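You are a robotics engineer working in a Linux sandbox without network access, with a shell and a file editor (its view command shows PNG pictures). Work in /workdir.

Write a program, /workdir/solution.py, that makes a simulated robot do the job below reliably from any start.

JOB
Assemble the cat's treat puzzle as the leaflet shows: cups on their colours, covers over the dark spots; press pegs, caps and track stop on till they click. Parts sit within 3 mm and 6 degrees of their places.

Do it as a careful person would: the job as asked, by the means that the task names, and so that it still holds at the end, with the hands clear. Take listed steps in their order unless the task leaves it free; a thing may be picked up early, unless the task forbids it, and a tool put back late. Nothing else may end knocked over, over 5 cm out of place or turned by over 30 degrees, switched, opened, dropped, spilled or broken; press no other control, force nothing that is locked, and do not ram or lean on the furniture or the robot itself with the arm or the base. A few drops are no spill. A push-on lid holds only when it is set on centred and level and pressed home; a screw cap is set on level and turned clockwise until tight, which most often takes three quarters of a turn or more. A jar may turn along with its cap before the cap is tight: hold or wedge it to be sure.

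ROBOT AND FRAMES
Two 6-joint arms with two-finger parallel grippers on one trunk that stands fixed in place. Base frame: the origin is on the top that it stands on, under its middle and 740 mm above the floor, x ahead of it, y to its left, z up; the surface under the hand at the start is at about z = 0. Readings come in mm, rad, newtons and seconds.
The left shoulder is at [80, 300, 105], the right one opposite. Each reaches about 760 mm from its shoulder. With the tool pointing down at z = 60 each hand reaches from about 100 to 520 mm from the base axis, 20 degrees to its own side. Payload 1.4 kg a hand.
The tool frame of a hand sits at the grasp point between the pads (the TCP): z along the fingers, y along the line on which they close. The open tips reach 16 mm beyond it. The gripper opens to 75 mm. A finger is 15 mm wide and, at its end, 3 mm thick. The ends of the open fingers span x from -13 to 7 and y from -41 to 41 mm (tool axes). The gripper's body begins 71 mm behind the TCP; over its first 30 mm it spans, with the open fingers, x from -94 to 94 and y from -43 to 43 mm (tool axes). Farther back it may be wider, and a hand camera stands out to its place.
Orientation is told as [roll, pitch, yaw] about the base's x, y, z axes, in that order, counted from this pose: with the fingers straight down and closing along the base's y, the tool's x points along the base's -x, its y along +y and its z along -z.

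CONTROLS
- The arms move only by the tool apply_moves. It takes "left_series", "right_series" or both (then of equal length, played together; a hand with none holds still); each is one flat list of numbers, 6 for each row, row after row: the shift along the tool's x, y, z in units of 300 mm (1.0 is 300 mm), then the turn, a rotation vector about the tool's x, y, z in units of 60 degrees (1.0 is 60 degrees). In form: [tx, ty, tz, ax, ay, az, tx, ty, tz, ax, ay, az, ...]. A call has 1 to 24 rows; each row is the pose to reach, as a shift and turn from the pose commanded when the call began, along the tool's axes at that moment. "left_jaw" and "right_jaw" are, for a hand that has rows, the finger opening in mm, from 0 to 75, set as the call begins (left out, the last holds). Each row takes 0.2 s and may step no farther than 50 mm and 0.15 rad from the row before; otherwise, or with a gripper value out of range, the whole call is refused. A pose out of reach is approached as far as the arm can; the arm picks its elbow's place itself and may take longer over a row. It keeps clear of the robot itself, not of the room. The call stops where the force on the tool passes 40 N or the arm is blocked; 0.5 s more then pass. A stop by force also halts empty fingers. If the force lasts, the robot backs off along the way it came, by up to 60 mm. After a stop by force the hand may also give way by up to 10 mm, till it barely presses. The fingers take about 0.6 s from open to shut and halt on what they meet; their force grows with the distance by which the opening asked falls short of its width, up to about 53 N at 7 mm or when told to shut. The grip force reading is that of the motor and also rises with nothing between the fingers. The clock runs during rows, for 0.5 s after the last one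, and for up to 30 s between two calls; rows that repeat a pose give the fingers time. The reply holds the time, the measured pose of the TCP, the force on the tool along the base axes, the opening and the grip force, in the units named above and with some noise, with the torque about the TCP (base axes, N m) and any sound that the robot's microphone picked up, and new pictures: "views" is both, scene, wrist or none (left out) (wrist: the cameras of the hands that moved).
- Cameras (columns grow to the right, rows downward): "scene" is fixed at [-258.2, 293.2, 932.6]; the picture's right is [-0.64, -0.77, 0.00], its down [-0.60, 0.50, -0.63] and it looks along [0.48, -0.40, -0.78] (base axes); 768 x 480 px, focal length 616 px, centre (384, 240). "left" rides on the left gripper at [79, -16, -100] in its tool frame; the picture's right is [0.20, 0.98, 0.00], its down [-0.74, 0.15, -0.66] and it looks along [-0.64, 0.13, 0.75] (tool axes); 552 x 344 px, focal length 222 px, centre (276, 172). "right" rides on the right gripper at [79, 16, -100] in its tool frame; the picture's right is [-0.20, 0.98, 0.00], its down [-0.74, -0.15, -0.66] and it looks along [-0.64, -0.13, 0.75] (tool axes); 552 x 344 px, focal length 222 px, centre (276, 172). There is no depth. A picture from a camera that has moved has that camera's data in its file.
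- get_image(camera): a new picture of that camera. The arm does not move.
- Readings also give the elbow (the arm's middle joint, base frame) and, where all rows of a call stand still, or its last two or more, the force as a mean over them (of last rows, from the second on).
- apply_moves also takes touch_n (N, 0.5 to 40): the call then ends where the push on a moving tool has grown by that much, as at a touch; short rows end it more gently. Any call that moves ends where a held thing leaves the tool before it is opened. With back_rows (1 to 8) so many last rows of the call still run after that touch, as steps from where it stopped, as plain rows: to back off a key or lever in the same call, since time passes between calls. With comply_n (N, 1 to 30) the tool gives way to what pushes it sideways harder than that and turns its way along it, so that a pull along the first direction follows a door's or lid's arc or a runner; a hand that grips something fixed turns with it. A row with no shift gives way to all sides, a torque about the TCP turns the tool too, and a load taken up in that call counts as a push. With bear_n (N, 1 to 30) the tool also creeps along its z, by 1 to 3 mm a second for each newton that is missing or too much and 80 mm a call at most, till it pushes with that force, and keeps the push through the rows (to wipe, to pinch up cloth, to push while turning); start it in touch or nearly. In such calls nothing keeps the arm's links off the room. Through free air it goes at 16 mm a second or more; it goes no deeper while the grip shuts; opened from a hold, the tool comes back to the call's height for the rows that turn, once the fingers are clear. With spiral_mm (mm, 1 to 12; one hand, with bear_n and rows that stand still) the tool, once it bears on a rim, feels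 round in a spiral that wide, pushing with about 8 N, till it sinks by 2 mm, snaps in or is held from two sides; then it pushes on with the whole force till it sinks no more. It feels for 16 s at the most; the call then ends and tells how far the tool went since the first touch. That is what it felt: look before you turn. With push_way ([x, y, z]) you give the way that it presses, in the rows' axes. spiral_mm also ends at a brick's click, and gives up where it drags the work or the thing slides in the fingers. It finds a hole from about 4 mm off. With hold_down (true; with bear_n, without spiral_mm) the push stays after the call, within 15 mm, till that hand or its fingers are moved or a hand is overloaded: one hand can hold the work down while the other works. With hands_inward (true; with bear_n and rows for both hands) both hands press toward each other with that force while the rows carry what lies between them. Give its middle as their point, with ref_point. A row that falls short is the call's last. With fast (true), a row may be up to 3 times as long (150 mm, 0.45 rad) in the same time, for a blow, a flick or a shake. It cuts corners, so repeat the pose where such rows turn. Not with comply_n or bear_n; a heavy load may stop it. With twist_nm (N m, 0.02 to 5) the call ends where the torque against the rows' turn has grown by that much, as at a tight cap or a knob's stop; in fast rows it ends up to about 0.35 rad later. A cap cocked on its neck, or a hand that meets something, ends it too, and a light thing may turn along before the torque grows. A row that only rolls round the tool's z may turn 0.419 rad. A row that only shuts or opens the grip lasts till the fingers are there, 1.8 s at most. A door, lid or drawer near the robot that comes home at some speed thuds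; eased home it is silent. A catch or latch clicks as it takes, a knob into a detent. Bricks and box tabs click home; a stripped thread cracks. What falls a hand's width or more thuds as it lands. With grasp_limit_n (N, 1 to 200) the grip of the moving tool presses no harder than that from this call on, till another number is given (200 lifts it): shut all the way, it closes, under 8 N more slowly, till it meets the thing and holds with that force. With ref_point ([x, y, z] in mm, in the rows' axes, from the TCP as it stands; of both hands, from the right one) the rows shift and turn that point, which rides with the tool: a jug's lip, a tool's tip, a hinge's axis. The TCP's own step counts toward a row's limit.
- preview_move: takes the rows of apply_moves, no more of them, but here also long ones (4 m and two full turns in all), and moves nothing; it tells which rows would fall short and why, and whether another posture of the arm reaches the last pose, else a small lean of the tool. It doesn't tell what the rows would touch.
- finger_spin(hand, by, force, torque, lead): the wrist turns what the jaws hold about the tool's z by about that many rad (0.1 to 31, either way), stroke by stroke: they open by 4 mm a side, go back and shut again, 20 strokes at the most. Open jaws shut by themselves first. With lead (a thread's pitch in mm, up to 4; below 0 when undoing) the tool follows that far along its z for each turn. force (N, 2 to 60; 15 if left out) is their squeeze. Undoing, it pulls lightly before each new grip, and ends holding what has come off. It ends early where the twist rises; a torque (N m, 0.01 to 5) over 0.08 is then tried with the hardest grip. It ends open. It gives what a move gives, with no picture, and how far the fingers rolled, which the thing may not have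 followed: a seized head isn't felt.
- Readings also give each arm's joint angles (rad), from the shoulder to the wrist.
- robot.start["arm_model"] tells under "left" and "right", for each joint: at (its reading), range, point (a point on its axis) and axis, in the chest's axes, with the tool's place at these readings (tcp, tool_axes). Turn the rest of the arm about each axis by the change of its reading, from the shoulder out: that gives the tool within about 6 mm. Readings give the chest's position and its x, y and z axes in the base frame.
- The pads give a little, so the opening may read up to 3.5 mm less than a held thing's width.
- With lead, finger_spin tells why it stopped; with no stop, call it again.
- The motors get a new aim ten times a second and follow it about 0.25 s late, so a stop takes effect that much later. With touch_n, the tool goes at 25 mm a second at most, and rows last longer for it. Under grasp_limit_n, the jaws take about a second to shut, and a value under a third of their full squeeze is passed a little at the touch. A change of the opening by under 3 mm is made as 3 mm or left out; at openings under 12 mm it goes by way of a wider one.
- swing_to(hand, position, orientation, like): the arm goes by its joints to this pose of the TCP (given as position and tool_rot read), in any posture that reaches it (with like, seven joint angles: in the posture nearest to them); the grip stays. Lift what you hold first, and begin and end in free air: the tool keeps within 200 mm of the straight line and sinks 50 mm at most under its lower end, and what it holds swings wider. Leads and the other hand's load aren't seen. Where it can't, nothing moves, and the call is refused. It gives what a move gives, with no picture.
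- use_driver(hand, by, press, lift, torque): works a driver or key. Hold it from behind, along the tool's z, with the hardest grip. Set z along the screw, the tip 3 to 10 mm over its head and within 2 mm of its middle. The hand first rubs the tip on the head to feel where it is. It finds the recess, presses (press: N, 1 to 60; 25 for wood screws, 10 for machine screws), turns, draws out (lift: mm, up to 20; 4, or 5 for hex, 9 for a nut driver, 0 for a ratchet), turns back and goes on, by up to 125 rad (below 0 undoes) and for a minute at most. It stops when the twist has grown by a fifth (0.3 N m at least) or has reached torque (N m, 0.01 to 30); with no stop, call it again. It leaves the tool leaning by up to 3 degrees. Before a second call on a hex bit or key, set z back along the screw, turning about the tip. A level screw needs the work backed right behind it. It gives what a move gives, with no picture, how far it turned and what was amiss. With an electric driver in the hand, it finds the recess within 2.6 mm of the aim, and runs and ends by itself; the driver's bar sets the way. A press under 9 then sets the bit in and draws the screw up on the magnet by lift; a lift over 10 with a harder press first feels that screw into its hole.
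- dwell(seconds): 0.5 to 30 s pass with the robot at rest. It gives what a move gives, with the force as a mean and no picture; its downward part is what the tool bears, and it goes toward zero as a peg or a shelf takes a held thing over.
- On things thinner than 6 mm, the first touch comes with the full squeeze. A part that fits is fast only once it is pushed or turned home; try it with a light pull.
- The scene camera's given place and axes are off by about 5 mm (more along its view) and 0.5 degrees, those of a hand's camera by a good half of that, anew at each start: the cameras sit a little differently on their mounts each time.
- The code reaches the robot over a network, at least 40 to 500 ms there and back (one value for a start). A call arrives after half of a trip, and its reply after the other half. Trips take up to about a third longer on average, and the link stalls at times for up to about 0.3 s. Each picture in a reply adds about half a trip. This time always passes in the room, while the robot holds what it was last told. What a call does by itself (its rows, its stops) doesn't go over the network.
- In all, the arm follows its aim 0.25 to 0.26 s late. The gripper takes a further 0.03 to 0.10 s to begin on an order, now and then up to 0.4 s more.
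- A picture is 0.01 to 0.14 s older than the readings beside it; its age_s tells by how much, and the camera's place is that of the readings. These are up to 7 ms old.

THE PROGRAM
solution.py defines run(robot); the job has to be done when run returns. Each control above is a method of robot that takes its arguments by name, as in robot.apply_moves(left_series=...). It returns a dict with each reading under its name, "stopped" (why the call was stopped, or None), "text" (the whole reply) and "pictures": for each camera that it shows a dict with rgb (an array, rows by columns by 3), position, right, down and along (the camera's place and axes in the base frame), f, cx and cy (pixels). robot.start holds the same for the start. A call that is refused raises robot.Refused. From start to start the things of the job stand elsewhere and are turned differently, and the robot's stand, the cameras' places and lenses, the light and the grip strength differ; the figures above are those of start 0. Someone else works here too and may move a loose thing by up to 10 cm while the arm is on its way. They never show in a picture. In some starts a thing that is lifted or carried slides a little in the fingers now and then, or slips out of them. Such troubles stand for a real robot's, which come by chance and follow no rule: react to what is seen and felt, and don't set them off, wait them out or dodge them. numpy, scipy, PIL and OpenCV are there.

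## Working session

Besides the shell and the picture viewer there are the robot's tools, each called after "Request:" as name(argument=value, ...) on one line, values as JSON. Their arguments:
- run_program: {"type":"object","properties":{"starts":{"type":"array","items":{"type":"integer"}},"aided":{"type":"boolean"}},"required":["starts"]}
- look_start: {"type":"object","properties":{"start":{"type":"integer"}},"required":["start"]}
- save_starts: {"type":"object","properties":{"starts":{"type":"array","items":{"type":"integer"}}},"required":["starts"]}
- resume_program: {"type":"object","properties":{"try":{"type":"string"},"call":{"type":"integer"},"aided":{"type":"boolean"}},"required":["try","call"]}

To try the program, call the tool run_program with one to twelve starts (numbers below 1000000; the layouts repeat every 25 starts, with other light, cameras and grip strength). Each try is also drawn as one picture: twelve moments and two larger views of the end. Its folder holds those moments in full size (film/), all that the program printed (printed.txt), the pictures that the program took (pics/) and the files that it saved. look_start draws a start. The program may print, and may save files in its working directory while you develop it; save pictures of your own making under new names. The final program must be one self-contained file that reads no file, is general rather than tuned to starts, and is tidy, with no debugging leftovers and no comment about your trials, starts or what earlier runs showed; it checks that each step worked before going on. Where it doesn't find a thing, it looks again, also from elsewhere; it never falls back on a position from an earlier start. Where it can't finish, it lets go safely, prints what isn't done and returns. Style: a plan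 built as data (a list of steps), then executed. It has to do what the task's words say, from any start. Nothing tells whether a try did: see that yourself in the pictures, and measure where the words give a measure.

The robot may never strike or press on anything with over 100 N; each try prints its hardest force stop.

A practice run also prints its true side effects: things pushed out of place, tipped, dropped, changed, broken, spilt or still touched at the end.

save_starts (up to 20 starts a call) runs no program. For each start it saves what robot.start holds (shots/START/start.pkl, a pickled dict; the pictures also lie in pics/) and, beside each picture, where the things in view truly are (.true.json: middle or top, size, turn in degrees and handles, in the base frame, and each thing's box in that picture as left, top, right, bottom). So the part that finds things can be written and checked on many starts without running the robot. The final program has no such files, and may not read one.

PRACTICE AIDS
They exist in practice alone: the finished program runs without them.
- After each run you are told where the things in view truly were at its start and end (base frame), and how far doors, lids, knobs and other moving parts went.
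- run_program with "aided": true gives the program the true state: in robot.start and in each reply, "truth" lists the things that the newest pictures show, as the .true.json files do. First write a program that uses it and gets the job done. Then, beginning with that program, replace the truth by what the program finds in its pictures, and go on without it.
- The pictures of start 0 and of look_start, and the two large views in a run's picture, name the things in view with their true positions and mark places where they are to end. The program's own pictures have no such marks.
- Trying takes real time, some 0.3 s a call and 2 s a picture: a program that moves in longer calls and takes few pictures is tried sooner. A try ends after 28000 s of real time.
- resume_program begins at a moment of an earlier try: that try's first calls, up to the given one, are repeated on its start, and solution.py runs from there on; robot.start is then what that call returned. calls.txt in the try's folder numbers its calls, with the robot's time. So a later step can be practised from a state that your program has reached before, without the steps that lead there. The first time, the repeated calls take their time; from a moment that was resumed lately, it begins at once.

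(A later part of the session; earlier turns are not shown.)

```bash
cd /workdir; cat src/job.py src/handle.py
```

```text
from fitting import *

# ---------------------------------------------------------------- the job
PLAN = (  # in the leaflet's order: name, colour, place on the board, the way to mount it and its measures
    [(f"slider {n + 1}", "teal", (u, TRACK, 0), Fitter.slide_in, dict(entry=29)) for n, u in enumerate((-127.6, -83, -38.4))]
    + [("track stop", "black", (*STOP_HOLE, -14), Fitter.snap_on, dict(mouth=14, seat=3.5))]
    + [(f"cover {n + 1}", "purple", (*post, 0), Fitter.drop_in, dict(mouth=7.7, lead=8.8)) for n, post in enumerate(POSTS)]
    + [(f"cap {n + 1}", "white", (*post, 9), Fitter.snap_on, dict(mouth=7.5, seat=2.5)) for n, post in enumerate(POSTS)]
    + [(f"peg {n + 1}", "orange", (*pin, 0), Fitter.snap_on, dict(mouth=7.8, seat=3.3)) for n, pin in enumerate(PINS)]
    + [(f"{colour} cup", colour, (*well, -14), Fitter.drop_in, dict(mouth=14)) for colour, well in WELLS.items()])
ATTEMPTS = 12


def goals_of(part):
    """The first place on the board for a part of this colour."""
    return [pose(step[2]) for step in PLAN if step[1] == part.colour][:1]


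class Job:
    def __init__(self, robot):
        self.world = World(robot)
        self.hands = Hands(self.world)
        self.survey, self.fitter = Survey(self.hands), Fitter(self.hands)
        self.random = np.random.default_rng(0)
        self.refuted, self.chosen, self.retake = [], None, False
        self.troubles = (Trouble, robot.Refused, ValueError)

    def best(self, options, part):
        """The cheapest option; the more often the part has failed, the more the choice varies."""
        if not options:
            raise Trouble("there is no way to move the part")
        return min(options, key=lambda o: o[0] + 2 * min(part.failures, 4) * self.random.random())

    def find(self, colour, lost=None):
        """Search for a part of this colour, in place of one that has got lost."""
        found = self.survey.search(colour, lost.middle() if lost else self.world.gauge.board()[:3, 3], self.refuted)
        self.world.parts = [p for p in self.world.parts if p is not lost] + [found] * bool(found)
        if found is None:
            self.refuted.clear()
            raise Trouble("no such part was found")
        found.fallen, found.failures = True, max(lost.failures - 1, 0) if lost else 2
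        return found

    def choose(self, colour):
        """A loose part of this colour. Whatever has got lost is searched for first."""
        if self.hands.part and self.hands.part.colour != colour:
            self.put_away()
        if self.hands.part:
            return self.hands.part
        found = [self.find(part.colour, part) for part in self.world.loose() if part.lost]
        parts = [p for p in found if p.colour == colour] or self.world.loose(colour) or [self.find(colour)]
        return min(parts, key=lambda p: (p.failures // 2, rest_of(p.t) != UP, np.linalg.norm(p.middle() - self.hands.arm.tool[:3, 3])))

    def recognise(self, part, picture):
        """Fit a loose part in a close view. In doubt, try every way of lying; tell the ends of a round one apart."""
        def fit_at(t, shapes, reach):
            return self.world.sight_part(picture, shapes, t, (8, 8, 0.2), (0.003, 0.003, 0.2), reach)

        guesses = [part.t]
        if part.kind == "slider" or (part.kind == "peg" and rest_of(part.t) == SIDE):
            middle = part.middle() * (1, 1, 0)
            guesses.append(pose(middle, rot(2, np.pi if part.round else np.pi / 2)) @ pose(-middle) @ part.t)
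        fits = [fit_at(t, part.shapes + part.marks, reach) for t in guesses for reach in (22, 6)]
        fit = max(fits, key=lambda f: f.agree)
        if fit.agree > 8 and (fit.share < 0.75 or part.failures or part.fallen):
            middle, plain = part.points.mean(0), fit_at(fit.pose, part.edges, 0)
            others = [fit_at(shifted(t, (carry(fit.pose, middle) - carry(t, middle)) * (1, 1, 0)), part.edges, 12)
                      for t in part.rests(True, carry(part.t, part.points)[:, 2].min())]
            other = max(others, key=lambda f: f.share * (f.agree > 20))
            fit = other if other.share > max(0.7, plain.share + 0.1) else plain if plain.share > fit.share + 0.1 else fit
            fits.append(fit)  #D
        dbg_part(self, picture, part, fits, fit)  #D
        mounted = [carry(self.world.gauge.board(), p.middle()) for p in self.world.parts if p.mounted]
        taken = any(np.linalg.norm(carry(fit.pose, part.points.mean(0)) - middle) < 17 for middle in mounted)
        seen = fit.share > (0.62 if part.middle()[2] > BOARD_TOP else 0.5) and picture.coloured(part.edges, fit.t, part.colour) > 0.25
        if taken or not seen or fit.agree < 20:
            self.refuted.append(part.middle())
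            part.lost = True
            raise Trouble("the part is not where it was")
        part.t = turned_to(fit.pose, part.t[:3, 1]) if part.round and rest_of(fit.pose) != SIDE else fit.pose
        upset = part.kind in ("cap", "cup") and (part.fallen or rest_of(part.t) != UP)
        if (part.kind == "stop" or upset) and wrong_way_round(picture, part, fit.t):
            part.t = part.t @ pose((0, 0, part.length), rot(1, np.pi))

    def take(self, part, picks):
        """Look at the part from close by and, if it lies as was thought, pick it up in the best of these ways."""
        hands, room = self.hands, Room(self.world)
        cost, hand, tool, width, opening = self.best([(o[0] + 1.5 * (o[1] != hands.arm.hand), *o[1:]) for o in picks], part)
        hold = inv(part.t) @ tool
        dbg("take", hand, "cost %.1f" % cost, "lean %.0f roll %.0f open %.0f" % (*np.degrees(np.arcsin(tool[2, :2])), opening), part.middle(), rest_of(part.t))  #D
        hands.use(hand, room)
        hands.go(above(tool, RISE), room, opening)
        picture = hands.look()
        self.recognise(part, picture)
        shift, turn = np.linalg.norm(untwist(inv(tool) @ part.t @ hold).reshape(2, 3), axis=1)
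        clear = Room(self.world, [part]).posture_costs(Hull(hand, opening), (part.t @ hold)[None])[0] < np.inf
        if (shift < 14 and turn < 0.25) if clear else (shift < 1.5 and turn < 0.03):
            if shift > 4 or turn > 0.1:
                hands.slide(above(part.t @ hold, RISE * 0.8))
            hands.pick_up(part, hold, width, picture)

    def put_away(self, far_from=()):
        """Set the part in hand down on a free spot."""
        hands = self.hands
        transfer = Transfer(self.world, hands.part, goals_of(hands.part), far_from=far_from)
        hands.set_down(self.best([o for o in transfer.puts(hands.arm.hand, hands.held) if not o[1]], hands.part)[2], transfer.room)

    def make_room(self, part, goals):
        """Carry off a loose part that keeps the hand from this one."""
        def apart(other):
            return np.linalg.norm(other.middle() - part.middle())

        near = sorted((p for p in self.world.loose() if p is not part and apart(p) < 260), key=apart)
        for group in [[p] for p in near] + [near]:
            if Transfer(self.world, part, goals, without=group).picks():
                for other in group:
                    picks = Transfer(self.world, other, goals_of(other)).picks()
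                    if picks:
                        self.take(other, picks)
                        return self.hands.part and self.put_away([part.middle()])
        raise Trouble("there is no way to take the part")

    def fetch(self, part, goals):
        """Get a part into a hold from which it can be mounted, standing it up or handing it over by way of the table."""
        hands, transfer = self.hands, None
        for _ in range(16):
            if transfer is None or rest_of(part.t) not in transfer.rests:
                transfer = Transfer(self.world, part, goals)
            if hands.part:
                _, final, t = self.best([o for o in transfer.puts(hands.arm.hand, hands.held) if not (o[1] and self.retake)], part)
                if final:
                    return t, transfer.room
                hands.set_down(t, transfer.room)
            elif picks := transfer.picks():
                self.retake = False
                self.take(part, picks)
            else:
                self.make_room(part, goals)
                transfer = None
        raise Trouble("no good hold was found")

    def mount(self, colour, place, way, measures):
        part = self.chosen = self.choose(colour)
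        goals = course_of(pose((measures["entry"], *place[1:])), pose(place)) if "entry" in measures else [pose(place)]
        turn, room = self.fetch(part, goals)
        part.goal = goals[-1] @ turn
        way(self.fitter, part.goal, room, **measures)
        self.refuted.clear()
        return part

    def straighten(self, part, just_seen):
        """See that a slider or a cover is at its goal; if it is not, take it by its knob and bring it there."""
        hands, fitter = self.hands, self.fitter
        holds = np.concatenate([hold_of(part, YAWS, deg(lean)) for lean in (-15, 0, 15)])

        def off():
            u, v, _ = carry(part.t, part.grip) - carry(part.goal, part.grip)
            return np.hypot(u, v * (0.4 if part.kind == "slider" else 1)) > 1.8

        if just_seen and not off():
            return
        room = Room(self.world, [part])
        costs = [board_costs(room, hand, part, course_of(part.t, part.goal)[:, None] @ holds) + 3 * (hand != hands.arm.hand) for hand in HANDS]
        _, hand, hold = self.best([(costs[n][k], HANDS[n], holds[k]) for n, k in np.argwhere(np.isfinite(costs))], part)
        hands.use(hand, room)
        hands.go(above(self.world.gauge.board() @ part.t @ hold, RISE), Room(self.world), part.width + 12)
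        if not fitter.inspect(part, fitter.look()):
            raise Trouble("the part is not seen at its place")
        if off():
            hands.grasp(part, self.world.gauge.board() @ part.t, hold, part.width)
            fitter.bias = np.zeros(3)
            (fitter.slide_along if part.kind == "slider" else fitter.swing)(part.goal)
        if off():
            raise Trouble("the part is still off its place")

    def recover(self, trouble):
        """Get the hand clear after a trouble, and look for the board if that was missing."""
        hands = self.hands
        with suppress(*self.troubles):
            if hands.part and hands.part.mounted:
                hands.release(9)
            elif not hands.part:
                hands.arm.stay(2, jaw=max(hands.arm.opening, 25), grasp_limit_n=200)
            hands.slide(shifted(hands.arm.tool, UPWARD * np.clip(100 - hands.arm.tool[2, 3], 5, 45)), look=True)
            if isinstance(trouble, BoardLost):
                self.survey.find_board_again()

    def do(self, name, colour, place, way, measures):
        """Mount the part of a step unless it is on the board, and see that it sits right; False if that keeps failing."""
        dbg_step(self, name)  #D
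        for _ in range(ATTEMPTS):
            there = [p for p in self.world.parts if p.mounted and np.allclose(p.goal[:3, 3], place) and p.colour == colour]
            self.chosen = there[0] if there else None
            try:
                part = self.chosen or self.mount(colour, place, way, measures)
                if not part.round:
                    self.straighten(part, just_seen=not there)
                return True
            except self.troubles as trouble:
                print(f"{name}: {trouble}")
                dbg_trace(trouble)  #D
                dbg("TROUBLE", trouble)  #D
                self.retake = self.retake or not isinstance(trouble, Shifted)
                if self.chosen:
                    self.chosen.failures += 1
                self.recover(trouble)
        return False

    def finish(self):
        """Set down what is still in hand, and get the hands clear."""
        hands = self.hands
        for attempt in range(7):
            try:
                if hands.part and attempt < 4:
                    self.put_away()
                elif hands.part:
                    hands.slide(shifted(hands.arm.tool, -hands.arm.tool[2, 3] * UPWARD), touch_n=10)
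                    hands.release()
                return hands.travel(PARKED, Room(self.world), look=False)
            except self.troubles as trouble:
                self.recover(trouble)


def run(robot):
    robot = dbg_wrap(robot)  #D
    job, left = Job(robot), list(PLAN)
    job, left = dbg_resume(job, PLAN)  #D
    colours = [step[1] for step in PLAN]
    try:
        job.survey.take_stock({colour: colours.count(colour) for colour in (*WELLS, "teal", "purple", "orange", "black", "white")})
        while left and job.do(*left[0]):
            left.pop(0)
        left = left or [step for step in PLAN if not job.do(*step)]
    except job.troubles as trouble:
        print(trouble)
    job.finish()
    print("not done: " + ", ".join(step[0] for step in left) if left else "the puzzle is assembled")
    dbg_end(job)  #D
from plan import *

# ---------------------------------------------------------------- taking, carrying and setting down
UPWARD = np.array([0.0, 0.0, 1.0])


class Trouble(Exception):
    """Something did not go as planned; the step is begun anew from what is seen then."""


class Shifted(Trouble):
    """The part has moved in the fingers, and its new pose there is known."""


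class BoardLost(Trouble):
    """The hand's camera does not find the board where it was."""


class Hands:
    """Moves of the two arms, one at a time, and the part that is in hand.

    Its pose in the tool's frame is `taken` as it was picked up, `sits` after its last slip, `held` as the newest picture has it."""

    def __init__(self, world):
        self.world, self.gauge = world, world.gauge
        self.arm = self.part = self.taken = self.sits = self.held = self.width = None
        self.detour = 0

    def held_bodies(self):
        return [carry(self.held, s.points) for s in self.part.shapes] if self.part else []

    def look(self):
        return self.world.picture(self.arm, self.held_bodies())

    def use(self, hand, room):
        if self.arm is not None and self.arm.hand != hand:
            self.travel(PARKED, room, look=False)
            self.world.arms[hand].synced = False
        self.arm = self.world.arms[hand]

    def travel(self, goal, room, jaw=None, look=True):
        """Go to these joint angles by a clear way."""
        arm = self.arm
        if not arm.synced:
            arm.sync()
        path = room.route(Hull(arm.hand, jaw or arm.opening, self.held_bodies()), arm.q, goal, self.detour)
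        if path is None:
            self.detour = 0
            raise Trouble("no clear way")
        arm.follow(path, rest=int(look), look=look, jaw=jaw)
        self.check_hold()
        self.detour = (self.detour + 1) * arm.halted
        if arm.halted:
            raise Trouble("the arm was stopped on its way")

    def go(self, tool, room, jaw=None):
        goal = self.gauge.joints(self.arm.hand, tool)
        if self.gauge.margin(self.arm.hand, goal) < 0.005:
            raise Trouble("out of reach")
        self.travel(goal, room, jaw)

    def slide(self, tool, speed=14, look=False, **options):
        """Go straight to a tool pose, as far as the joints allow."""
        path = self.arm.line(tool)
        path = path[:np.r_[self.gauge.margin(self.arm.hand, path) > 0, False].argmin()]
        if len(path):
            self.arm.follow(path, speed, rest=int(look), look=look, **options)
        self.check_hold()

    def let_go(self):
        if not self.part.mounted:
            self.part.t = self.arm.tool @ self.held
        self.part = None

    def check_hold(self):
        if self.part and self.arm.opening < self.width / 2:
            self.part.lost = not self.part.mounted
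            self.let_go()
            raise Trouble("the part slipped out")

    def touch_down(self, tool, point):
        """Come down past a tool pose till something stops the hand; gives the height above that pose, or None."""
        for depth in (4.5, 9, 14):
            self.arm.nudge(shifted(tool, -depth * UPWARD), point, rows=4, free=False)
            height = -self.arm.miss(tool, point)[2]
            if height > 2.3 - depth:
                return height
        return None

    def feel_table(self, tool):
        """Set the open fingertips on the table at this tool pose, to learn its true height."""
        arm = self.arm
        tips = fingertips(arm.opening)
        level = shifted(tool, -carry(tool, tips)[:, 2].min() * UPWARD)
        self.slide(above(level, 4))
        felt = self.touch_down(level, PAD)
        stance, tip = arm.stance(), pose(tips[carry(arm.tool, tips)[:, 2].argmin()])
        height = (arm.tool @ tip)[2, 3]
        dbg("table at %.1f" % height)  #D
        if felt is None or height > 5:
            raise Trouble("the table is not where it should be")
        self.gauge.learn_place(lambda x: stance.tool(x) @ tip, UPWARD[None], -0.2, 0.4)

    def grasp(self, part, t, hold, width):
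        """Come down on a part at the pose t and shut the fingers. `hold` is the tool's pose on it."""
        arm, tool, opening = self.arm, t @ hold, self.arm.jaw
        self.slide(tool, 10)
        if arm.halted or arm.settle(tool, PAD, within=1.5, tries=2) > 3 and arm.settle(tool, PAD, within=3, tries=2) > 4:
            dbg("miss", arm.miss(tool, PAD))  #D
            raise Trouble("the hand did not get down to the part")
        squeeze = min(part.squeeze, 25) if rest_of(t) == SIDE else part.squeeze
        arm.stay(3 if squeeze > 60 else 7, jaw=0, grasp_limit_n=squeeze)
        for _ in range(3):
            if arm.reply[arm.hand + "_grip_force"] < 0.7 * min(squeeze, 40):
                arm.stay(3)
        held, self.width = inv(arm.tool) @ t, arm.opening
        dbg("grasp", (inv(tool) @ arm.tool)[:3, 3], "opening", arm.opening, arm.reply[arm.hand + "_grip_force"])  #D
        if not width - 6 < arm.opening < width + 3:
            arm.stay(3, jaw=opening, grasp_limit_n=200)
            raise Trouble("the fingers did not close on the part")
        endwise = width > part.width
        pinch = carry(held, (*part.grip[:2], part.length / 2 if endwise else carry(inv(held), PAD)[2]))
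        kept = (1, 0, 1) if not endwise else (0, 1, 0) if abs(held[1, 2]) > 0.96 else (1, 1, 1)
        squared = Rotation.align_vectors([held[:3, 2] * kept], [held[:3, 2]])[0].as_matrix()
        held = pose(pinch * (1, 0, 1), squared) @ pose(-pinch) @ held
        held = turned_to(held, (0, 1, 0)) if part.round and not endwise else held
        self.part, self.taken, self.sits, self.held = part, held, held, held

    def pick_up(self, part, hold, width, picture):
        """Grasp and lift a part that the picture shows; for a low one, the table's height is felt first."""
        if part.middle()[2] < 14 and part.round:
            self.feel_table(part.t @ hold)
            part.t = self.world.sight_part(picture, part.shapes, part.t, (3, 3, 0.1), (0.003, 0.003, 0.05)).pose
        self.grasp(part, part.t, hold, width)
        self.slide(above(part.t @ hold, RISE), look=True)
        self.sight_held(self.look(), slack=1.0)
        self.taken = self.sits = self.held

    def sight_held(self, picture, edges=None, slack=0.5, search=True):
        """Refine the pose of the part in hand, and search for it if it is not there; True if it has moved in the fingers."""
        part, eye = self.part, inv(self.gauge.mount(self.arm.hand))
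        edges = edges or part.edges

        def fit_near(held, slide, swing, start=None):
            spread = in_own_axes(held, (slide, 0.3, slide), (0.008, swing, 0.02), PAD)
            return fit_outline(picture, edges, eye @ held, spread, (3, 2, 2), start, picture.blind)

        sat, before = self.sits, self.held
        near = fit_near(sat, slack, 0.01)
        if search and sat is not self.taken and (first := fit_near(self.taken, slack, 0.01)).share > near.share - 0.05:
            near, self.sits = first, self.taken
        fit = near
        for swing in deg([0, -8, 8, -17, 17, -28, 28, -40, 40, -55, 55] * search):
            margin = 0.2 if swing and fit is near else 0.1
            if fit.share + margin < 1:
                held = pose(PAD, rot(1, swing)) @ pose(-PAD) @ self.sits
                other = fit_near(held, 4, 0.08 if swing else 0.01, slide_onto_edges(picture, edges, eye @ held, 12, picture.blind))
                if other.share > max(0.72, fit.share + margin) and other.agree > max(18 if swing else 11, fit.agree + 2):
                    fit = other
        dbg_held(self, picture, edges, near, fit)  #D
        self.held = inv(eye) @ fit.t
        if fit is not near:
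            self.sits = self.held
        return self.sits is not sat and np.linalg.norm(carry(self.held, part.points) - carry(before, part.points), axis=1).max() > 3

    def release(self, clear=13):
        """Let go of the part where it is, and rise."""
        arm = self.arm
        self.let_go()
        arm.stay(2, jaw=self.width + clear + 2, grasp_limit_n=200)
        for _ in range(3):
            if arm.opening < arm.jaw - 2:
                arm.stay(2)
        self.slide(above(arm.tool, RISE), look=True)

    def set_down(self, t, room):
        """Put the part in hand on the table at the pose t."""
        part = self.part
        self.go(above(t @ inv(self.held), RISE * 0.7), room)
        if self.sight_held(self.look()):
            raise Shifted("the part has shifted in the fingers")
        tool = t @ inv(self.held)
        self.slide(shifted(tool, 3 * UPWARD), 10)
        height = self.touch_down(tool, PAD)
        dbg("down at", height)  #D
        if height is not None and height > 9:
            self.world.blocked.append(carry(t, part.grip))
            raise Trouble("the place is not free")
        self.release()
        rest = rest_of(part.t)
        tilt = rest * 90 + 4 * (rest == SIDE and part.kind == "peg")
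        part.t = part.resting(carry(part.t, part.grip), np.arctan2(*part.t[1::-1, 2 if rest == SIDE else 0]) + np.pi * (rest == OVER), deg(tilt))
```

Request:
run_program(starts=[45,46,47,48,49,51], aided=true)

```text
start 45: the program ran to its end; ended at 2500 s after 1226 calls; force stops 0; side effects: none; picture: runs/030_start45/film.png
truly, at the start (base frame, mm): puzzle board middle [322.0, -295.0, 23.0], turned -93.0 degrees; red treat cup middle [442.0, 1.0, 22.0], turned 30.0 degrees; yellow treat cup middle [121.0, -174.0, 22.0], turned -178.0 degrees; green treat cup middle [98.0, -80.0, 22.0], turned -167.0 degrees; blue treat cup middle [349.0, -21.0, 22.0], turned 117.0 degrees; teal slider middle [107.0, -638.0, 16.0], turned -144.0 degrees; teal slider middle [451.0, -557.0, 16.0], turned -173.0 degrees; teal slider middle [352.0, -712.0, 16.0], turned -95.0 degrees; swivel cover middle [380.0, 131.0, 13.0], turned 69.0 degrees; swivel cover middle [122.0, 5.0, 13.0], turned -22.0 degrees; track stop middle [543.0, -671.0, 10.0], turned -77.0 degrees; pivot cap middle [246.0, 168.0, 9.0], turned -117.0 degrees; pivot cap middle [418.0, -79.0, 9.0], turned -161.0 degrees; orange peg middle [100.0, -481.0, 8.0], turned -28.0 degrees; orange peg middle [438.0, -688.0, 8.0], turned -38.0 degrees; orange peg middle [123.0, -369.0, 8.0], turned 85.0 degrees
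truly, at the end (base frame, mm): puzzle board middle [322.0, -295.0, 23.0], turned -93.0 degrees; red treat cup middle [394.0, -152.0, 38.0], turned -35.0 degrees; yellow treat cup middle [193.0, 45.0, 22.0], turned -16.0 degrees; green treat cup middle [388.0, -271.0, 38.0], turned 80.0 degrees; blue treat cup middle [383.0, -332.0, 38.0], turned 151.0 degrees; teal slider middle [263.0, -208.0, 46.0], turned 86.0 degrees; teal slider middle [266.0, -163.0, 46.0], turned -93.0 degrees; teal slider middle [260.0, -252.0, 46.0], turned -93.0 degrees; swivel cover middle [323.0, -268.0, 43.0], turned -93.0 degrees; swivel cover middle [330.0, -167.0, 43.0], turned -93.0 degrees; track stop middle [258.0, -301.0, 37.0], turned 87.0 degrees; pivot cap middle [404.0, -201.0, 27.0], turned -82.0 degrees; pivot cap middle [331.0, -145.0, 48.0], turned 45.0 degrees; orange peg middle [347.0, -418.0, 49.0], turned 124.0 degrees; orange peg middle [370.0, -383.0, 49.0], turned -122.0 degrees; leaflet middle [621.0, -322.0, 133.0], turned -88.0 degrees
failed {'yellow cup', 'cap 2'}

start 46: the program ran to its end; ended at 2887 s after 1051 calls; force stops 0; side effects: none; picture: runs/030_start46/film.png
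truly, at the start (base frame, mm): puzzle board middle [322.0, 307.0, 23.0], turned -90.0 degrees; red treat cup middle [80.0, 700.0, 22.0], turned -46.0 degrees; yellow treat cup middle [269.0, 563.0, 22.0], turned -78.0 degrees; green treat cup middle [452.0, 694.0, 22.0], turned -134.0 degrees; blue treat cup middle [68.0, 535.0, 22.0], turned 131.0 degrees; teal slider middle [128.0, -92.0, 16.0], turned 59.0 degrees; teal slider middle [220.0, -5.0, 16.0], turned -88.0 degrees; teal slider middle [330.0, 63.0, 16.0], turned 103.0 degrees; swivel cover middle [580.0, 552.0, 13.0], turned 49.0 degrees; swivel cover middle [175.0, 549.0, 13.0], turned -135.0 degrees; track stop middle [491.0, 330.0, 10.0], turned -164.0 degrees; pivot cap middle [140.0, 374.0, 9.0], turned -92.0 degrees; pivot cap middle [497.0, 432.0, 9.0], turned -8.0 degrees; orange peg middle [269.0, -112.0, 8.0], turned 121.0 degrees; orange peg middle [478.0, 238.0, 8.0], turned -91.0 degrees; orange peg middle [177.0, 266.0, 8.0], turned -62.0 degrees
truly, at the end (base frame, mm): puzzle board middle [322.0, 308.0, 23.0], turned -90.0 degrees; red treat cup middle [386.0, 454.0, 38.0], turned -121.0 degrees; yellow treat cup middle [386.0, 394.0, 44.0], turned 176.0 degrees; green treat cup middle [387.0, 334.0, 38.0], turned 32.0 degrees; blue treat cup middle [386.0, 274.0, 38.0], turned 43.0 degrees; teal slider middle [257.0, 346.0, 46.0], turned -89.0 degrees; teal slider middle [258.0, 390.0, 46.0], turned -90.0 degrees; teal slider middle [257.0, 435.0, 46.0], turned -92.0 degrees; swivel cover middle [322.0, 543.0, 11.0], turned 18.0 degrees; swivel cover middle [322.0, 435.0, 43.0], turned -90.0 degrees; track stop middle [258.0, 297.0, 37.0], turned -40.0 degrees; pivot cap middle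 [322.0, 457.0, 49.0], turned 156.0 degrees; pivot cap middle [322.0, 358.0, 48.0], turned -24.0 degrees; orange peg middle [312.0, 185.0, 49.0], turned -137.0 degrees; orange peg middle [375.0, 149.0, 49.0], turned 101.0 degrees; orange peg middle [354.0, 186.0, 49.0], turned 175.0 degrees
failed {'cover 2', 'yellow cup', 'cap 1'}

start 47: the program ran to its end; ended at 2766 s after 1299 calls; force stops 0; side effects: puzzle cup blue is still touched; picture: runs/030_start47/film.png
truly, at the start (base frame, mm): puzzle board middle [350.0, 44.0, 23.0], turned 103.0 degrees; red treat cup middle [484.0, 418.0, 22.0], turned -10.0 degrees; yellow treat cup middle [271.0, 375.0, 22.0], turned -67.0 degrees; green treat cup middle [404.0, 460.0, 22.0], turned 92.0 degrees; blue treat cup middle [166.0, 29.0, 22.0], turned 71.0 degrees; teal slider middle [366.0, -224.0, 16.0], turned -153.0 degrees; teal slider middle [146.0, -203.0, 16.0], turned -139.0 degrees; teal slider middle [275.0, -301.0, 16.0], turned -150.0 degrees; swivel cover middle [291.0, 472.0, 13.0], turned -5.0 degrees; swivel cover middle [191.0, 469.0, 13.0], turned -79.0 degrees; track stop middle [451.0, -247.0, 10.0], turned 103.0 degrees; pivot cap middle [222.0, 288.0, 9.0], turned 40.0 degrees; pivot cap middle [270.0, 606.0, 9.0], turned 146.0 degrees; orange peg middle [514.0, -270.0, 8.0], turned -169.0 degrees; orange peg middle [88.0, -39.0, 8.0], turned -107.0 degrees; orange peg middle [482.0, -348.0, 8.0], turned -43.0 degrees
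truly, at the end (base frame, mm): puzzle board middle [350.0, 44.0, 23.0], turned 103.0 degrees; red treat cup middle [319.0, -112.0, 38.0], turned -75.0 degrees; yellow treat cup middle [306.0, -54.0, 38.0], turned -62.0 degrees; green treat cup middle [293.0, 4.0, 38.0], turned 55.0 degrees; blue treat cup middle [336.0, 293.0, 385.0], turned -83.0 degrees; teal slider middle [440.0, -67.0, 46.0], turned -78.0 degrees; teal slider middle [421.0, 21.0, 46.0], turned -78.0 degrees; teal slider middle [430.0, -23.0, 46.0], turned -78.0 degrees; swivel cover middle [378.0, -80.0, 43.0], turned 102.0 degrees; swivel cover middle [356.0, 17.0, 43.0], turned 103.0 degrees; track stop middle [410.0, 68.0, 37.0], turned 46.0 degrees; pivot cap middle [382.0, -102.0, 48.0], turned -38.0 degrees; pivot cap middle [360.0, -5.0, 48.0], turned 61.0 degrees; orange peg middle [279.0, 116.0, 49.0], turned -146.0 degrees; orange peg middle [305.0, 196.0, 49.0], turned 57.0 degrees; orange peg middle [320.0, 125.0, 49.0], turned 115.0 degrees
failed {'peg 6', 'blue cup', 'slider 3', 'slider 2'}

start 48: the program ran to its end; ended at 2369 s after 1062 calls; force stops 0; side effects: none; picture: runs/030_start48/film.png
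truly, at the start (base frame, mm): puzzle board middle [385.0, -286.0, 23.0], turned -90.0 degrees; red treat cup middle [492.0, 17.0, 22.0], turned 98.0 degrees; yellow treat cup middle [255.0, 34.0, 22.0], turned 108.0 degrees; green treat cup middle [377.0, 217.0, 22.0], turned 101.0 degrees; blue treat cup middle [411.0, 40.0, 22.0], turned -131.0 degrees; teal slider middle [178.0, -545.0, 16.0], turned -90.0 degrees; teal slider middle [323.0, -771.0, 16.0], turned 135.0 degrees; teal slider middle [287.0, -542.0, 16.0], turned 75.0 degrees; swivel cover middle [95.0, 92.0, 13.0], turned 5.0 degrees; swivel cover middle [194.0, -145.0, 13.0], turned 122.0 degrees; track stop middle [578.0, -695.0, 10.0], turned -125.0 degrees; pivot cap middle [315.0, 7.0, 9.0], turned -32.0 degrees; pivot cap middle [242.0, 125.0, 9.0], turned 153.0 degrees; orange peg middle [198.0, -359.0, 8.0], turned 25.0 degrees; orange peg middle [383.0, -687.0, 8.0], turned 95.0 degrees; orange peg middle [117.0, -631.0, 8.0], turned -178.0 degrees
truly, at the end (base frame, mm): puzzle board middle [385.0, -286.0, 23.0], turned -90.0 degrees; red treat cup middle [447.0, -140.0, 38.0], turned -125.0 degrees; yellow treat cup middle [448.0, -199.0, 38.0], turned 16.0 degrees; green treat cup middle [448.0, -259.0, 38.0], turned 75.0 degrees; blue treat cup middle [448.0, -319.0, 38.0], turned 108.0 degrees; teal slider middle [320.0, -204.0, 46.0], turned 91.0 degrees; teal slider middle [321.0, -248.0, 46.0], turned -89.0 degrees; teal slider middle [320.0, -160.0, 46.0], turned 91.0 degrees; swivel cover middle [384.0, -259.0, 43.0], turned -90.0 degrees; swivel cover middle [384.0, -159.0, 43.0], turned -89.0 degrees; track stop middle [321.0, -297.0, 37.0], turned -44.0 degrees;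 pivot cap middle [384.0, -137.0, 49.0], turned -99.0 degrees; pivot cap middle [385.0, -236.0, 48.0], turned 34.0 degrees; orange peg middle [397.0, -372.0, 49.0], turned -100.0 degrees; orange peg middle [418.0, -408.0, 49.0], turned 99.0 degrees; orange peg middle [376.0, -408.0, 49.0], turned -121.0 degrees
failed {'peg 2', 'cap 1'}

start 49: the program ran to its end; ended at 2749 s after 975 calls; force stops 0; side effects: none; picture: runs/030_start49/film.png
truly, at the start (base frame, mm): puzzle board middle [325.0, 0.0, 23.0], turned -90.0 degrees; red treat cup middle [475.0, 322.0, 22.0], turned 58.0 degrees; yellow treat cup middle [419.0, 454.0, 22.0], turned -95.0 degrees; green treat cup middle [217.0, 437.0, 22.0], turned 104.0 degrees; blue treat cup middle [129.0, 26.0, 22.0], turned -170.0 degrees; teal slider middle [193.0, -427.0, 16.0], turned 41.0 degrees; teal slider middle [524.0, -194.0, 16.0], turned -110.0 degrees; teal slider middle [259.0, -248.0, 16.0], turned 0.0 degrees; swivel cover middle [310.0, 408.0, 13.0], turned 124.0 degrees; swivel cover middle [230.0, 251.0, 13.0], turned 16.0 degrees; track stop middle [360.0, -313.0, 10.0], turned -100.0 degrees; pivot cap middle [398.0, 300.0, 9.0], turned 31.0 degrees; pivot cap middle [92.0, 130.0, 9.0], turned 41.0 degrees; orange peg middle [283.0, -379.0, 8.0], turned -88.0 degrees; orange peg middle [213.0, -308.0, 8.0], turned -57.0 degrees; orange peg middle [459.0, -157.0, 8.0], turned 70.0 degrees
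truly, at the end (base frame, mm): puzzle board middle [325.0, 0.0, 23.0], turned -90.0 degrees; red treat cup middle [388.0, 145.0, 38.0], turned -4.0 degrees; yellow treat cup middle [391.0, 89.0, 44.0], turned -51.0 degrees; green treat cup middle [390.0, 25.0, 38.0], turned 178.0 degrees; blue treat cup middle [390.0, -33.0, 38.0], turned -49.0 degrees; teal slider middle [261.0, 38.0, 46.0], turned -90.0 degrees; teal slider middle [261.0, 126.0, 46.0], turned -91.0 degrees; teal slider middle [261.0, 82.0, 46.0], turned -90.0 degrees; swivel cover middle [325.0, 127.0, 43.0], turned -90.0 degrees; swivel cover middle [104.0, 547.0, 13.0], turned 152.0 degrees; track stop middle [261.0, -10.0, 37.0], turned -180.0 degrees; pivot cap middle [325.0, 150.0, 48.0], turned -164.0 degrees; pivot cap middle [325.0, 50.0, 48.0], turned 60.0 degrees; orange peg middle [315.0, -122.0, 49.0], turned 106.0 degrees; orange peg middle [336.0, -85.0, 49.0], turned -157.0 degrees; orange peg middle [378.0, -158.0, 49.0], turned 100.0 degrees
failed {'yellow cup', 'cover 2'}

start 51: the program ran to its end; ended at 2933 s after 1246 calls; force stops 1, the hardest at 40 N; side effects: none; picture: runs/030_start51/film.png
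truly, at the start (base frame, mm): puzzle board middle [325.0, 0.0, 23.0], turned -90.0 degrees; red treat cup middle [306.0, 478.0, 22.0], turned -130.0 degrees; yellow treat cup middle [496.0, 470.0, 22.0], turned -162.0 degrees; green treat cup middle [246.0, 364.0, 22.0], turned 15.0 degrees; blue treat cup middle [74.0, 108.0, 22.0], turned 90.0 degrees; teal slider middle [160.0, 114.0, 16.0], turned 89.0 degrees; teal slider middle [344.0, -317.0, 16.0], turned -108.0 degrees; teal slider middle [437.0, -446.0, 16.0], turned 18.0 degrees; swivel cover middle [557.0, 205.0, 13.0], turned 88.0 degrees; track stop middle [447.0, -231.0, 10.0], turned -58.0 degrees; pivot cap middle [399.0, 435.0, 9.0], turned -130.0 degrees; pivot cap middle [609.0, 297.0, 9.0], turned 67.0 degrees; orange peg middle [188.0, -27.0, 8.0], turned -168.0 degrees; orange peg middle [206.0, -276.0, 8.0], turned -75.0 degrees; orange peg middle [466.0, -343.0, 8.0], turned 9.0 degrees; orange peg middle [287.0, -261.0, 8.0], turned -18.0 degrees
truly, at the end (base frame, mm): puzzle board middle [325.0, 0.0, 23.0], turned -90.0 degrees; red treat cup middle [390.0, 147.0, 38.0], turned 139.0 degrees; yellow treat cup middle [360.0, 301.0, 22.0], turned 149.0 degrees; green treat cup middle [390.0, 25.0, 38.0], turned -136.0 degrees; blue treat cup middle [389.0, -33.0, 38.0], turned 2.0 degrees; teal slider middle [261.0, 84.0, 46.0], turned -90.0 degrees; teal slider middle [261.0, 129.0, 46.0], turned -90.0 degrees; teal slider middle [261.0, 38.0, 46.0], turned 89.0 degrees; swivel cover middle [351.0, 32.0, 43.0], turned -91.0 degrees; swivel cover middle [324.0, 127.0, 43.0], turned -91.0 degrees; track stop middle [261.0, -10.0, 37.0], turned -8.0 degrees; pivot cap middle [379.0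, 74.0, 27.0], turned -89.0 degrees; pivot cap middle [325.0, 150.0, 48.0], turned -126.0 degrees; orange peg middle [362.0, -91.0, 38.0], turned -168.0 degrees; orange peg middle [378.0, -85.0, 49.0], turned -47.0 degrees; orange peg middle [399.0, -122.0, 49.0], turned -71.0 degrees
failed {'cap 2', 'cover 2', 'yellow cup', 'peg 7'}
```

```bash
cd /workdir; for s in 45 46 47 48 49 51; do echo == $s; grep -nE "INJECT|FAILED|TROUBLE" runs/030_start$s/dbg.txt | cut -c1-110 | awk '{ $1=""; print }' | uniq -c | cut -c5-120; done | head -220
```

```text
== 45
  1  TROUBLE the part is not where it was
  1  INJECT slider 3 [ 57.6 -27.2 55.1]
  1  TROUBLE the part slipped out
  1  INJECT track stop [ -4.6 -59.4 71.7]
  1  TROUBLE the part slipped out
  1  TROUBLE the fingers did not close on the part
  1  INJECT cover 2 [-81.2 15.9 54. ]
  1  TROUBLE the part slipped out
  1  INJECT cap 2 [-106.1 22.2 55.7]
  1  TROUBLE the part slipped out
  1  TROUBLE the part is not where it was
  4  TROUBLE there is no way to take the part
  1  FAILED cap 2
  1  TROUBLE the arm was stopped on its way
  1  INJECT peg 2 [170.4 49. 54.2]
  2  TROUBLE the part slipped out
  1  INJECT peg 6 [127.9 -18.9 54.1]
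  1  TROUBLE the part slipped out
  3  TROUBLE the part found no way in
  1  TROUBLE the part has shifted in the fingers
  2  TROUBLE the part found no way in
  1  FAILED yellow cup
  1  INJECT blue cup [-52.8 80.2 69.6]
  1  TROUBLE the part slipped out
  2  TROUBLE the place is not free
== 46
  1  INJECT slider 2 [131.1 -41.7 51.5]
  1  TROUBLE the part slipped out
  1  INJECT track stop [ 55.1 -25. 54.8]
  1  TROUBLE the part slipped out
  1  INJECT cover 2 [-156.4 3.9 50.3]
  1  TROUBLE the part slipped out
  1  TROUBLE the part is not where it was
  4  TROUBLE no clear way
  1  FAILED cover 2
  1  TROUBLE the arm was stopped on its way
  1  INJECT cap 1 [-150. -0. 46.]
  1  TROUBLE the part slipped out
  1  TROUBLE no such part was found
  2  TROUBLE the part has shifted in the fingers
  1  TROUBLE the part found no way in
  1  FAILED cap 1
  1  TROUBLE the part has shifted in the fingers
  1  INJECT peg 1 [128.4 27.3 53.8]
  1  TROUBLE the part slipped out
  1  INJECT peg 6 [179.4 -5.1 54.9]
  1  TROUBLE the part slipped out
  1  INJECT yellow cup [-94.5 60.7 69.4]
  1  TROUBLE the part slipped out
  5  TROUBLE no such part was found
  1  FAILED yellow cup
== 47
  1  INJECT slider 1 [-161.3 -28. 54.3]
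  1  TROUBLE the part slipped out
  1  TROUBLE the slider does not go between the rails
  1  TROUBLE the place is not free
  1  INJECT track stop [ 71.3 -102.2 51.7]
  1  TROUBLE the part slipped out
  1  TROUBLE the hand did not get down to the part
  1  INJECT cover 2 [166.6 -84.1 40.9]
  1  TROUBLE the part slipped out
  1  INJECT cap 2 [-50. -0. 46.]
  1  TROUBLE the part slipped out
  2  TROUBLE the table is not where it should be
  1  INJECT peg 3 [38.3 83.1 54.8]
  1  TROUBLE the part slipped out
  2  TROUBLE the fingers did not close on the part
  1  TROUBLE the part is not where it was
  1  TROUBLE no such part was found
  3  TROUBLE the table is not where it should be
  1  INJECT peg 6 [42.3 60.6 73.9]
  1  TROUBLE the part slipped out
  1  FAILED peg 6
  1  INJECT yellow cup [-61.1 43.7 67.4]
  1  TROUBLE the part slipped out
  1  TROUBLE the part is not where it was
  6  TROUBLE the part found no way in
  1  FAILED blue cup
  6  TROUBLE no clear way
  1  FAILED slider 2
  6  TROUBLE no clear way
  1  FAILED slider 3
== 48
  1  TROUBLE the part is not where it was
  1  INJECT slider 1 [170.7 -18.5 53.7]
  1  TROUBLE the part slipped out
  1  INJECT track stop [ 49.1 -67.4 51.4]
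  1  TROUBLE the part slipped out
  1  INJECT cover 1 [-118.9 -0. 41.7]
  1  TROUBLE the part slipped out
  1  INJECT cap 1 [-150. -0. 46.9]
  1  TROUBLE the part slipped out
  1  TROUBLE there is no way to take the part
  2  TROUBLE the part has shifted in the fingers
  2  TROUBLE the part found no way in
  1  FAILED cap 1
  1  INJECT peg 2 [158.4 53. 49. ]
  1  TROUBLE the part slipped out
  2  TROUBLE the part is not where it was
  1  TROUBLE no such part was found
  2  TROUBLE the part has shifted in the fingers
  1  FAILED peg 2
  1  INJECT peg 7 [158.4 11. 49.1]
  1  TROUBLE the part slipped out
  1  TROUBLE the part has shifted in the fingers
  1  INJECT green cup [-74.7 60.2 73.3]
  1  TROUBLE the part slipped out
== 49
  1  INJECT slider 1 [43.9 17.8 51.6]
  1  TROUBLE the part slipped out
  1  INJECT track stop [ 63.2 -13.1 51.2]
  1  TROUBLE the part slipped out
  1  TROUBLE the part is not where it was
  2  TROUBLE the fingers did not close on the part
  1  INJECT cover 1 [-118.9 -0. 41.7]
  1  TROUBLE the part slipped out
  6  TROUBLE the fingers did not close on the part
  1  FAILED cover 2
  1  INJECT cap 2 [-48.7 -29.6 60.5]
  1  TROUBLE the part slipped out
  1  INJECT peg 2 [162.5 50.8 54.9]
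  1  TROUBLE the part slipped out
  1  INJECT peg 5 [182.8 21.3 77.2]
  1  TROUBLE the part slipped out
  1  INJECT yellow cup [-110.3 79.7 73.2]
  1  TROUBLE the part slipped out
  5  TROUBLE no such part was found
  1  FAILED yellow cup
  1  TROUBLE the part is still off its place
== 51
  1  TROUBLE the part is not where it was
  1  INJECT slider 2 [ 22. -86. 51.3]
  1  TROUBLE the part slipped out
  1  TROUBLE the slider does not go between the rails
  1  INJECT track stop [151.1 -3.9 51.3]
  1  TROUBLE the part slipped out
  1  INJECT cover 2 [-25.8 8.4 52.7]
  1  TROUBLE the part slipped out
  4  TROUBLE the part is not where it was
  1  TROUBLE no such part was found
  1  FAILED cover 2
  1  INJECT cap 2 [-68. 17.3 53.9]
  1  TROUBLE the part slipped out
  5  TROUBLE there is no way to take the part
  1  FAILED cap 2
  1  INJECT peg 1 [122. 31.9 53.2]
  1  TROUBLE the part slipped out
  1  TROUBLE no such part was found
  1  TROUBLE the part has shifted in the fingers
  1  INJECT peg 6 [158.3 1.7 70.6]
  1  TROUBLE the part slipped out
  6  TROUBLE there is no way to take the part
  1  FAILED peg 7
  1  INJECT yellow cup [-135.9 89.3 72.9]
  1  TROUBLE the part slipped out
  5  TROUBLE the part found no way in
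  1  FAILED yellow cup
```

```bash
cd /workdir; cat src/debug.py; cat tmp/d.sh; cat tmp/v.py; cat tmp/st.py; cat tmp/g8.py | head -30
```

```text
"""development only"""
import sys,time,pickle,os,numpy as np
np.set_printoptions(precision=1,suppress=True,linewidth=200)
class _S: robot=None; f=None; n=0; only=None; pics=True
def dbg(*a):
    if _S.robot is None: return
    if _S.f is None: _S.f=open('dbg.txt','w',buffering=1)
    print('%d'%_S.robot.n,*[round(float(x),1) if isinstance(x,(float,np.floating)) else x for x in a],file=_S.f)
class _Log:
    def __init__(s,r): s._r=r; s.start=r.start; s.Refused=r.Refused; s.n=0; s.truth=r.start.get('truth'); s.out=open('calls.pkl','wb'); s.clock=0
    def __getattr__(s,name):
        f=getattr(s._r,name)
        def g(**k):
            try: o=f(**k)
            except s.Refused as e: dbg('REFUSED',name,e); raise
            s.n+=1; s.clock=o.get('clock',s.clock)
            s.truth=o.get('truth') or s.truth
            pickle.dump(dict(n=s.n,name=name,args=k,o={a:b for a,b in o.items() if a not in('pictures',)}),s.out); s.out.flush()
            extra=' / '.join(l for l in o.get('text','').split('\n') if not l.startswith(('clock','left_','right_','chest','picture','left:','right:','scene:')) and l.strip())
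            if o.get('stopped') or 'heard' in extra or 'out of reach' in extra: dbg('   !!',o.get('stopped') or '',extra[:200])
            return o
        return g
def dbg_wrap(r):
    _S.robot=_Log(r)
    if getattr(_S,'resume',None): _S.robot.start=pickle.load(open('/workdir/shots/0/start.pkl','rb'))
    return _S.robot
def dbg_plan(P): return [s for k,s in enumerate(P) if _S.only is None or k in _S.only]
def _shot(pic,items,tag):
    if not _S.pics or _S.robot is None: return
    import cv2; from see import outline,carry
    im=cv2.resize((pic.rgb*255).astype(np.uint8),None,fx=2,fy=2,interpolation=cv2.INTER_CUBIC)
    for S,t,hid in items:
        pts,n,o=outline(pic,S,t,hid)
        for p in pic.project(carry(t,pts)): cv2.circle(im,tuple(np.round((p+.5)*2-.5).astype(int).tolist()),0,(255,0,255),-1)
    os.makedirs('o',exist_ok=True); cv2.imwrite('o/%04d_%s.jpg'%(_S.robot.n,tag),im[::-1,::-1,::-1],[cv2.IMWRITE_JPEG_QUALITY,92])
def _keep(pic,tag,**k):
    if not _S.pics or _S.robot is None: return
    os.makedirs('k',exist_ok=True); st=pic.stance
    pickle.dump(dict(rgb=(pic.rgb*255).round().astype(np.uint8),f=pic.f,centre=pic.centre,gripper=np.packbits(pic.blind>0),camera=st.camera(),mount=st.gauge.mount(st.hand),board=st.gauge.board(),truth=_S.robot.truth,**k),open('k/%04d_%s.pkl'%(_S.robot.n,tag),'wb'))
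def _near(kind,c):
    T=[t for t in _S.robot.truth or [] if kind in t['name']]
    return min(T,key=lambda t:np.linalg.norm(np.array(t['centre'])-c)) if T else None
def _centre(part,t):
    from kin import carry
    return carry(t,(23*(part.kind=='cover'),0,part.length/2))
def _board():
    from kin import pose,rot
    b=_near('board',0); _S.B=pose((*b['centre'][:2],30),rot(2,np.radians(b['yaw']))) if b else getattr(_S,'B',None); return _S.B
def _true(part,c,goal):
    from kin import carry,inv
    t=_near(part.kind,c); B=_board()
    return 'true %s t%s'%(carry(inv(B),t['centre'])-_centre(part,goal),t['tilt'])+(' y%.0f'%((t['yaw']-np.degrees(np.arctan2(B[1,0],B[0,0]))+90)%180-90) if not part.round else '') if t and B is not None else ''
def dbg_true(F):
    H=F.hands
    return _true(H.part,_centre(H.part,H.arm.tool@H.held),H.part.goal) if H.part and _S.robot.truth else ''
def dbg_held(H,pic,shapes,near,fit):
    from see import untwist,inv,carry
    from plan import PAD
    eye=inv(H.gauge.mount(H.arm.hand)); g=eye@H.sits; m=inv(eye)@fit.t@inv(H.sits)
    dbg('held %d/%d'%(near.agree,near.seen),carry(m,PAD)-PAD,np.degrees(untwist(m)[3:]),'SLID %d/%d'%(fit.agree,fit.seen) if fit is not near else '')
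    _S.item=(shapes,fit.t,pic.blind); _shot(pic,[_S.item],'held'); _keep(pic,'held',kind=H.part.kind,colour=H.part.colour,guess=g,doubt=0)
def dbg_step(J,name):
    dbg('=====',name,'clock %.0f cpu %.0f'%(_S.robot.clock,time.process_time()))
    os.makedirs('s',exist_ok=True)
    class P(pickle.Pickler):
        def persistent_id(s,o): return 'robot' if o is _S.robot else 'start' if o is _S.robot.start else None
    f='s/%04d.pkl'%_S.robot.n
    if not os.path.exists(f):
        J.survey.__dict__.pop('take_stock',None)
        with open(f,'wb') as o: P(o).dump((J,name,{k:v for k,v in _S.robot.start.items()}))
def dbg_resume(J,P):
    if _S.only is not None: P[:]=[s for k,s in enumerate(P) if k in _S.only]+[]
    left=list(P)
    if not getattr(_S,'resume',None): return J,left
    class U(pickle.Unpickler):
        def persistent_load(s,k): return _S.robot if k=='robot' else _S.robot.start
    J,name,start=U(open(_S.resume,'rb')).load(); _S.robot.start=start; _S.robot.n=int(_S.resume[-8:-4]); J.survey.take_stock=lambda c:None
    return J,left[[s[0] for s in left].index(name):]
def dbg_end(J): dbg('END clock %.0f cpu %.0f'%(_S.robot.clock,time.process_time()))
def dbg_board(F,pic,fit,reach):
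    from find import BOARD
    dbg('board %d/%d'%(fit.agree,fit.seen),reach or '',F.gauge.x[-3:]*(1,1,57.3))
    if F.hands.part or not fit.trusted: _shot(pic,[(BOARD,fit.t,pic.hidden)]+[_S.item]*bool(F.hands.part),'held')
def dbg_part(J,pic,part,fits,f):
    c=_centre(part,f.pose); t=_near(part.kind,c) if _S.robot else None
    dbg('part',['%d/%d'%(f.agree,f.seen) for f in fits],(f.pose-part.t)[:3,3],'axis %.0f'%np.degrees(np.arctan2(*f.pose[1::-1,2 if abs(f.pose[2,2])<.7 else 0])),('true',c-t['centre'],t['yaw'],t['tilt']) if t else '')
    _shot(pic,[(part.shapes,f.t,pic.blind)],'part'); _keep(pic,'part',kind=part.kind,colour=part.colour,guess=part.t,t=f.t)
def dbg_done(J,pic,part,fit,edges,col):
    from see import inv,carry; from find import BOARD
    B=J.world.gauge.board()
    dbg('DONE %d/%d c%.2f'%(fit.agree,fit.seen,col),carry(inv(B)@fit.pose,part.grip)-carry(part.goal,part.grip),_true(part,_centre(part,B@part.t),part.goal) if _S.robot.truth else '')
    _shot(pic,[(edges,fit.t,pic.blind),(BOARD,inv(pic.stance.camera())@B,pic.hidden)],'done'); _keep(pic,'done',kind=part.kind,colour=part.colour,guess=B@part.t)
def dbg_stock(S):
    dbg('stock',' '.join('%s(%.0f,%.0f)%.1f'%(p.colour[:3],*p.middle()[:2],p.worth) for p in S.world.parts),len(S.views),'views clock %.0f cpu %.0f'%(_S.robot.clock,time.process_time()))
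def dbg_trace(e):
    import traceback
    if isinstance(e,ValueError): dbg(''.join(traceback.format_exception(e)[-4:]))
#!/bin/bash
# d.sh RUN a b [exclude-regex]
awk -v a=$2 -v b=$3 '$1>=a && $1<=b' /workdir/runs/$1/dbg.txt | grep -v "${4:-XXXX}" | sed 's/\[ */[/g; s/  */ /g; s/ \]/]/g; s/np.float64//g' | cut -c1-${W:-150}
"v.py RUN cols halfsize zoom n1 n2 ... : raw crops round the part (k/*.pkl); prefix o = overlay"
import sys,glob,pickle; sys.path.insert(0,'/workdir/src')
from vw import *
def kept(run,n):
    f=sorted(glob.glob(f'/workdir/runs/{run}/k/{int(n):04d}_*'))[0]; return f,pickle.load(open(f,'rb'))
def centre(d):
    p=Part(d['kind'],d['colour']); t=d.get('t',d['guess'] if 'doubt' in d else inv(d['camera'])@d['guess']); c=carry(t,p.points.mean(0)); return c[:2]/c[2]*d['f']+d['centre']
if __name__=='__main__':
    run,cols,h,z=sys.argv[1],int(sys.argv[2]),int(sys.argv[3]),float(sys.argv[4]); ims=[]; gam=float(os.environ.get('G',1))
    for a in sys.argv[5:]:
        if '_' in a: run=a; continue
        f,d=kept(run,a.lstrip('o')); px=centre(d); im=d['rgb']; s=1
        if a[0]=='o': im=cv2.imread(f.replace('/k/','/o/').replace('.pkl','.jpg'))[::-1,::-1,::-1]; s=2
        M=np.array([[s/z,0,(px[0]-h)*s],[0,s/z,(px[1]-h)*s]]); n=int(2*h*z)
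        im=(cv2.warpAffine(im.copy(),M,(n,n),flags=cv2.WARP_INVERSE_MAP|cv2.INTER_CUBIC)[::-1,::-1]/255.).astype(np.float32)**gam; im=im.copy()
        cv2.putText(im,run[-2:]+' '+f.split('/')[-1][:-4],(2,12),0,.4,(1,1,0)); ims.append(im)
    tile(ims,cols)
import sys,pickle; sys.path.insert(0,'/workdir/src')
from job import *
np.set_printoptions(precision=1,suppress=True,linewidth=200)
class Rb: pass
import __main__
class Refused(Exception): pass
__main__.Refused=Refused
def state(run,n):
    R=Rb(); R.start={}
    class U(pickle.Unpickler):
        def persistent_load(s,k): return R if k=='robot' else R.start
    J,name,start=U(open(f'/workdir/runs/{run}/s/{int(n):04d}.pkl','rb')).load(); R.start.update(start); return J
from st import *
import glob
def pic_of(d):
    p=Picture(dict(rgb=d['rgb'],f=d['f'],cx=d['centre'][0]+.5,cy=d['centre'][1]+.5,right=(1,0,0),down=(0,1,0),along=(0,0,1),position=(0,0,0)))
    p.blind=np.unpackbits(d['gripper'])[:p.height*p.width].reshape(p.height,p.width); p.hidden=p.blind; return p
if __name__=='__main__':
  R={}
  for f in sorted(glob.glob('/workdir/runs/02[2356]_*/k/*_part.pkl')):
    d=pickle.load(open(f,'rb')); p=pic_of(d); P=Part(d['kind'],d['colour']); t=d['t']
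    sp=in_own_axes(t,1.5,0.02)
    a=fit_outline(p,P.shapes,t,sp,(2,2),hidden=p.blind); b=fit_outline(p,P.edges,t,sp,(2,2),hidden=p.blind)
    body=p.cover([carry(t,s.points) for s in P.edges])>p.blind*9
    col=likeness(p.hsv[body],P.colour).mean() if body.sum()>1 else 0
    R.setdefault(d['colour'],[]).append((a.share,b.share,col,a.agree))
    if a.share<.62 or col<.5: print(f[14:-9],d['colour'],'%.2f %.2f %.2f'%(a.share,b.share,col),a.agree)
  for k,v in R.items(): print(k,len(v),np.round(np.percentile(v,[3,20,50],axis=0).T,2).tolist())
```

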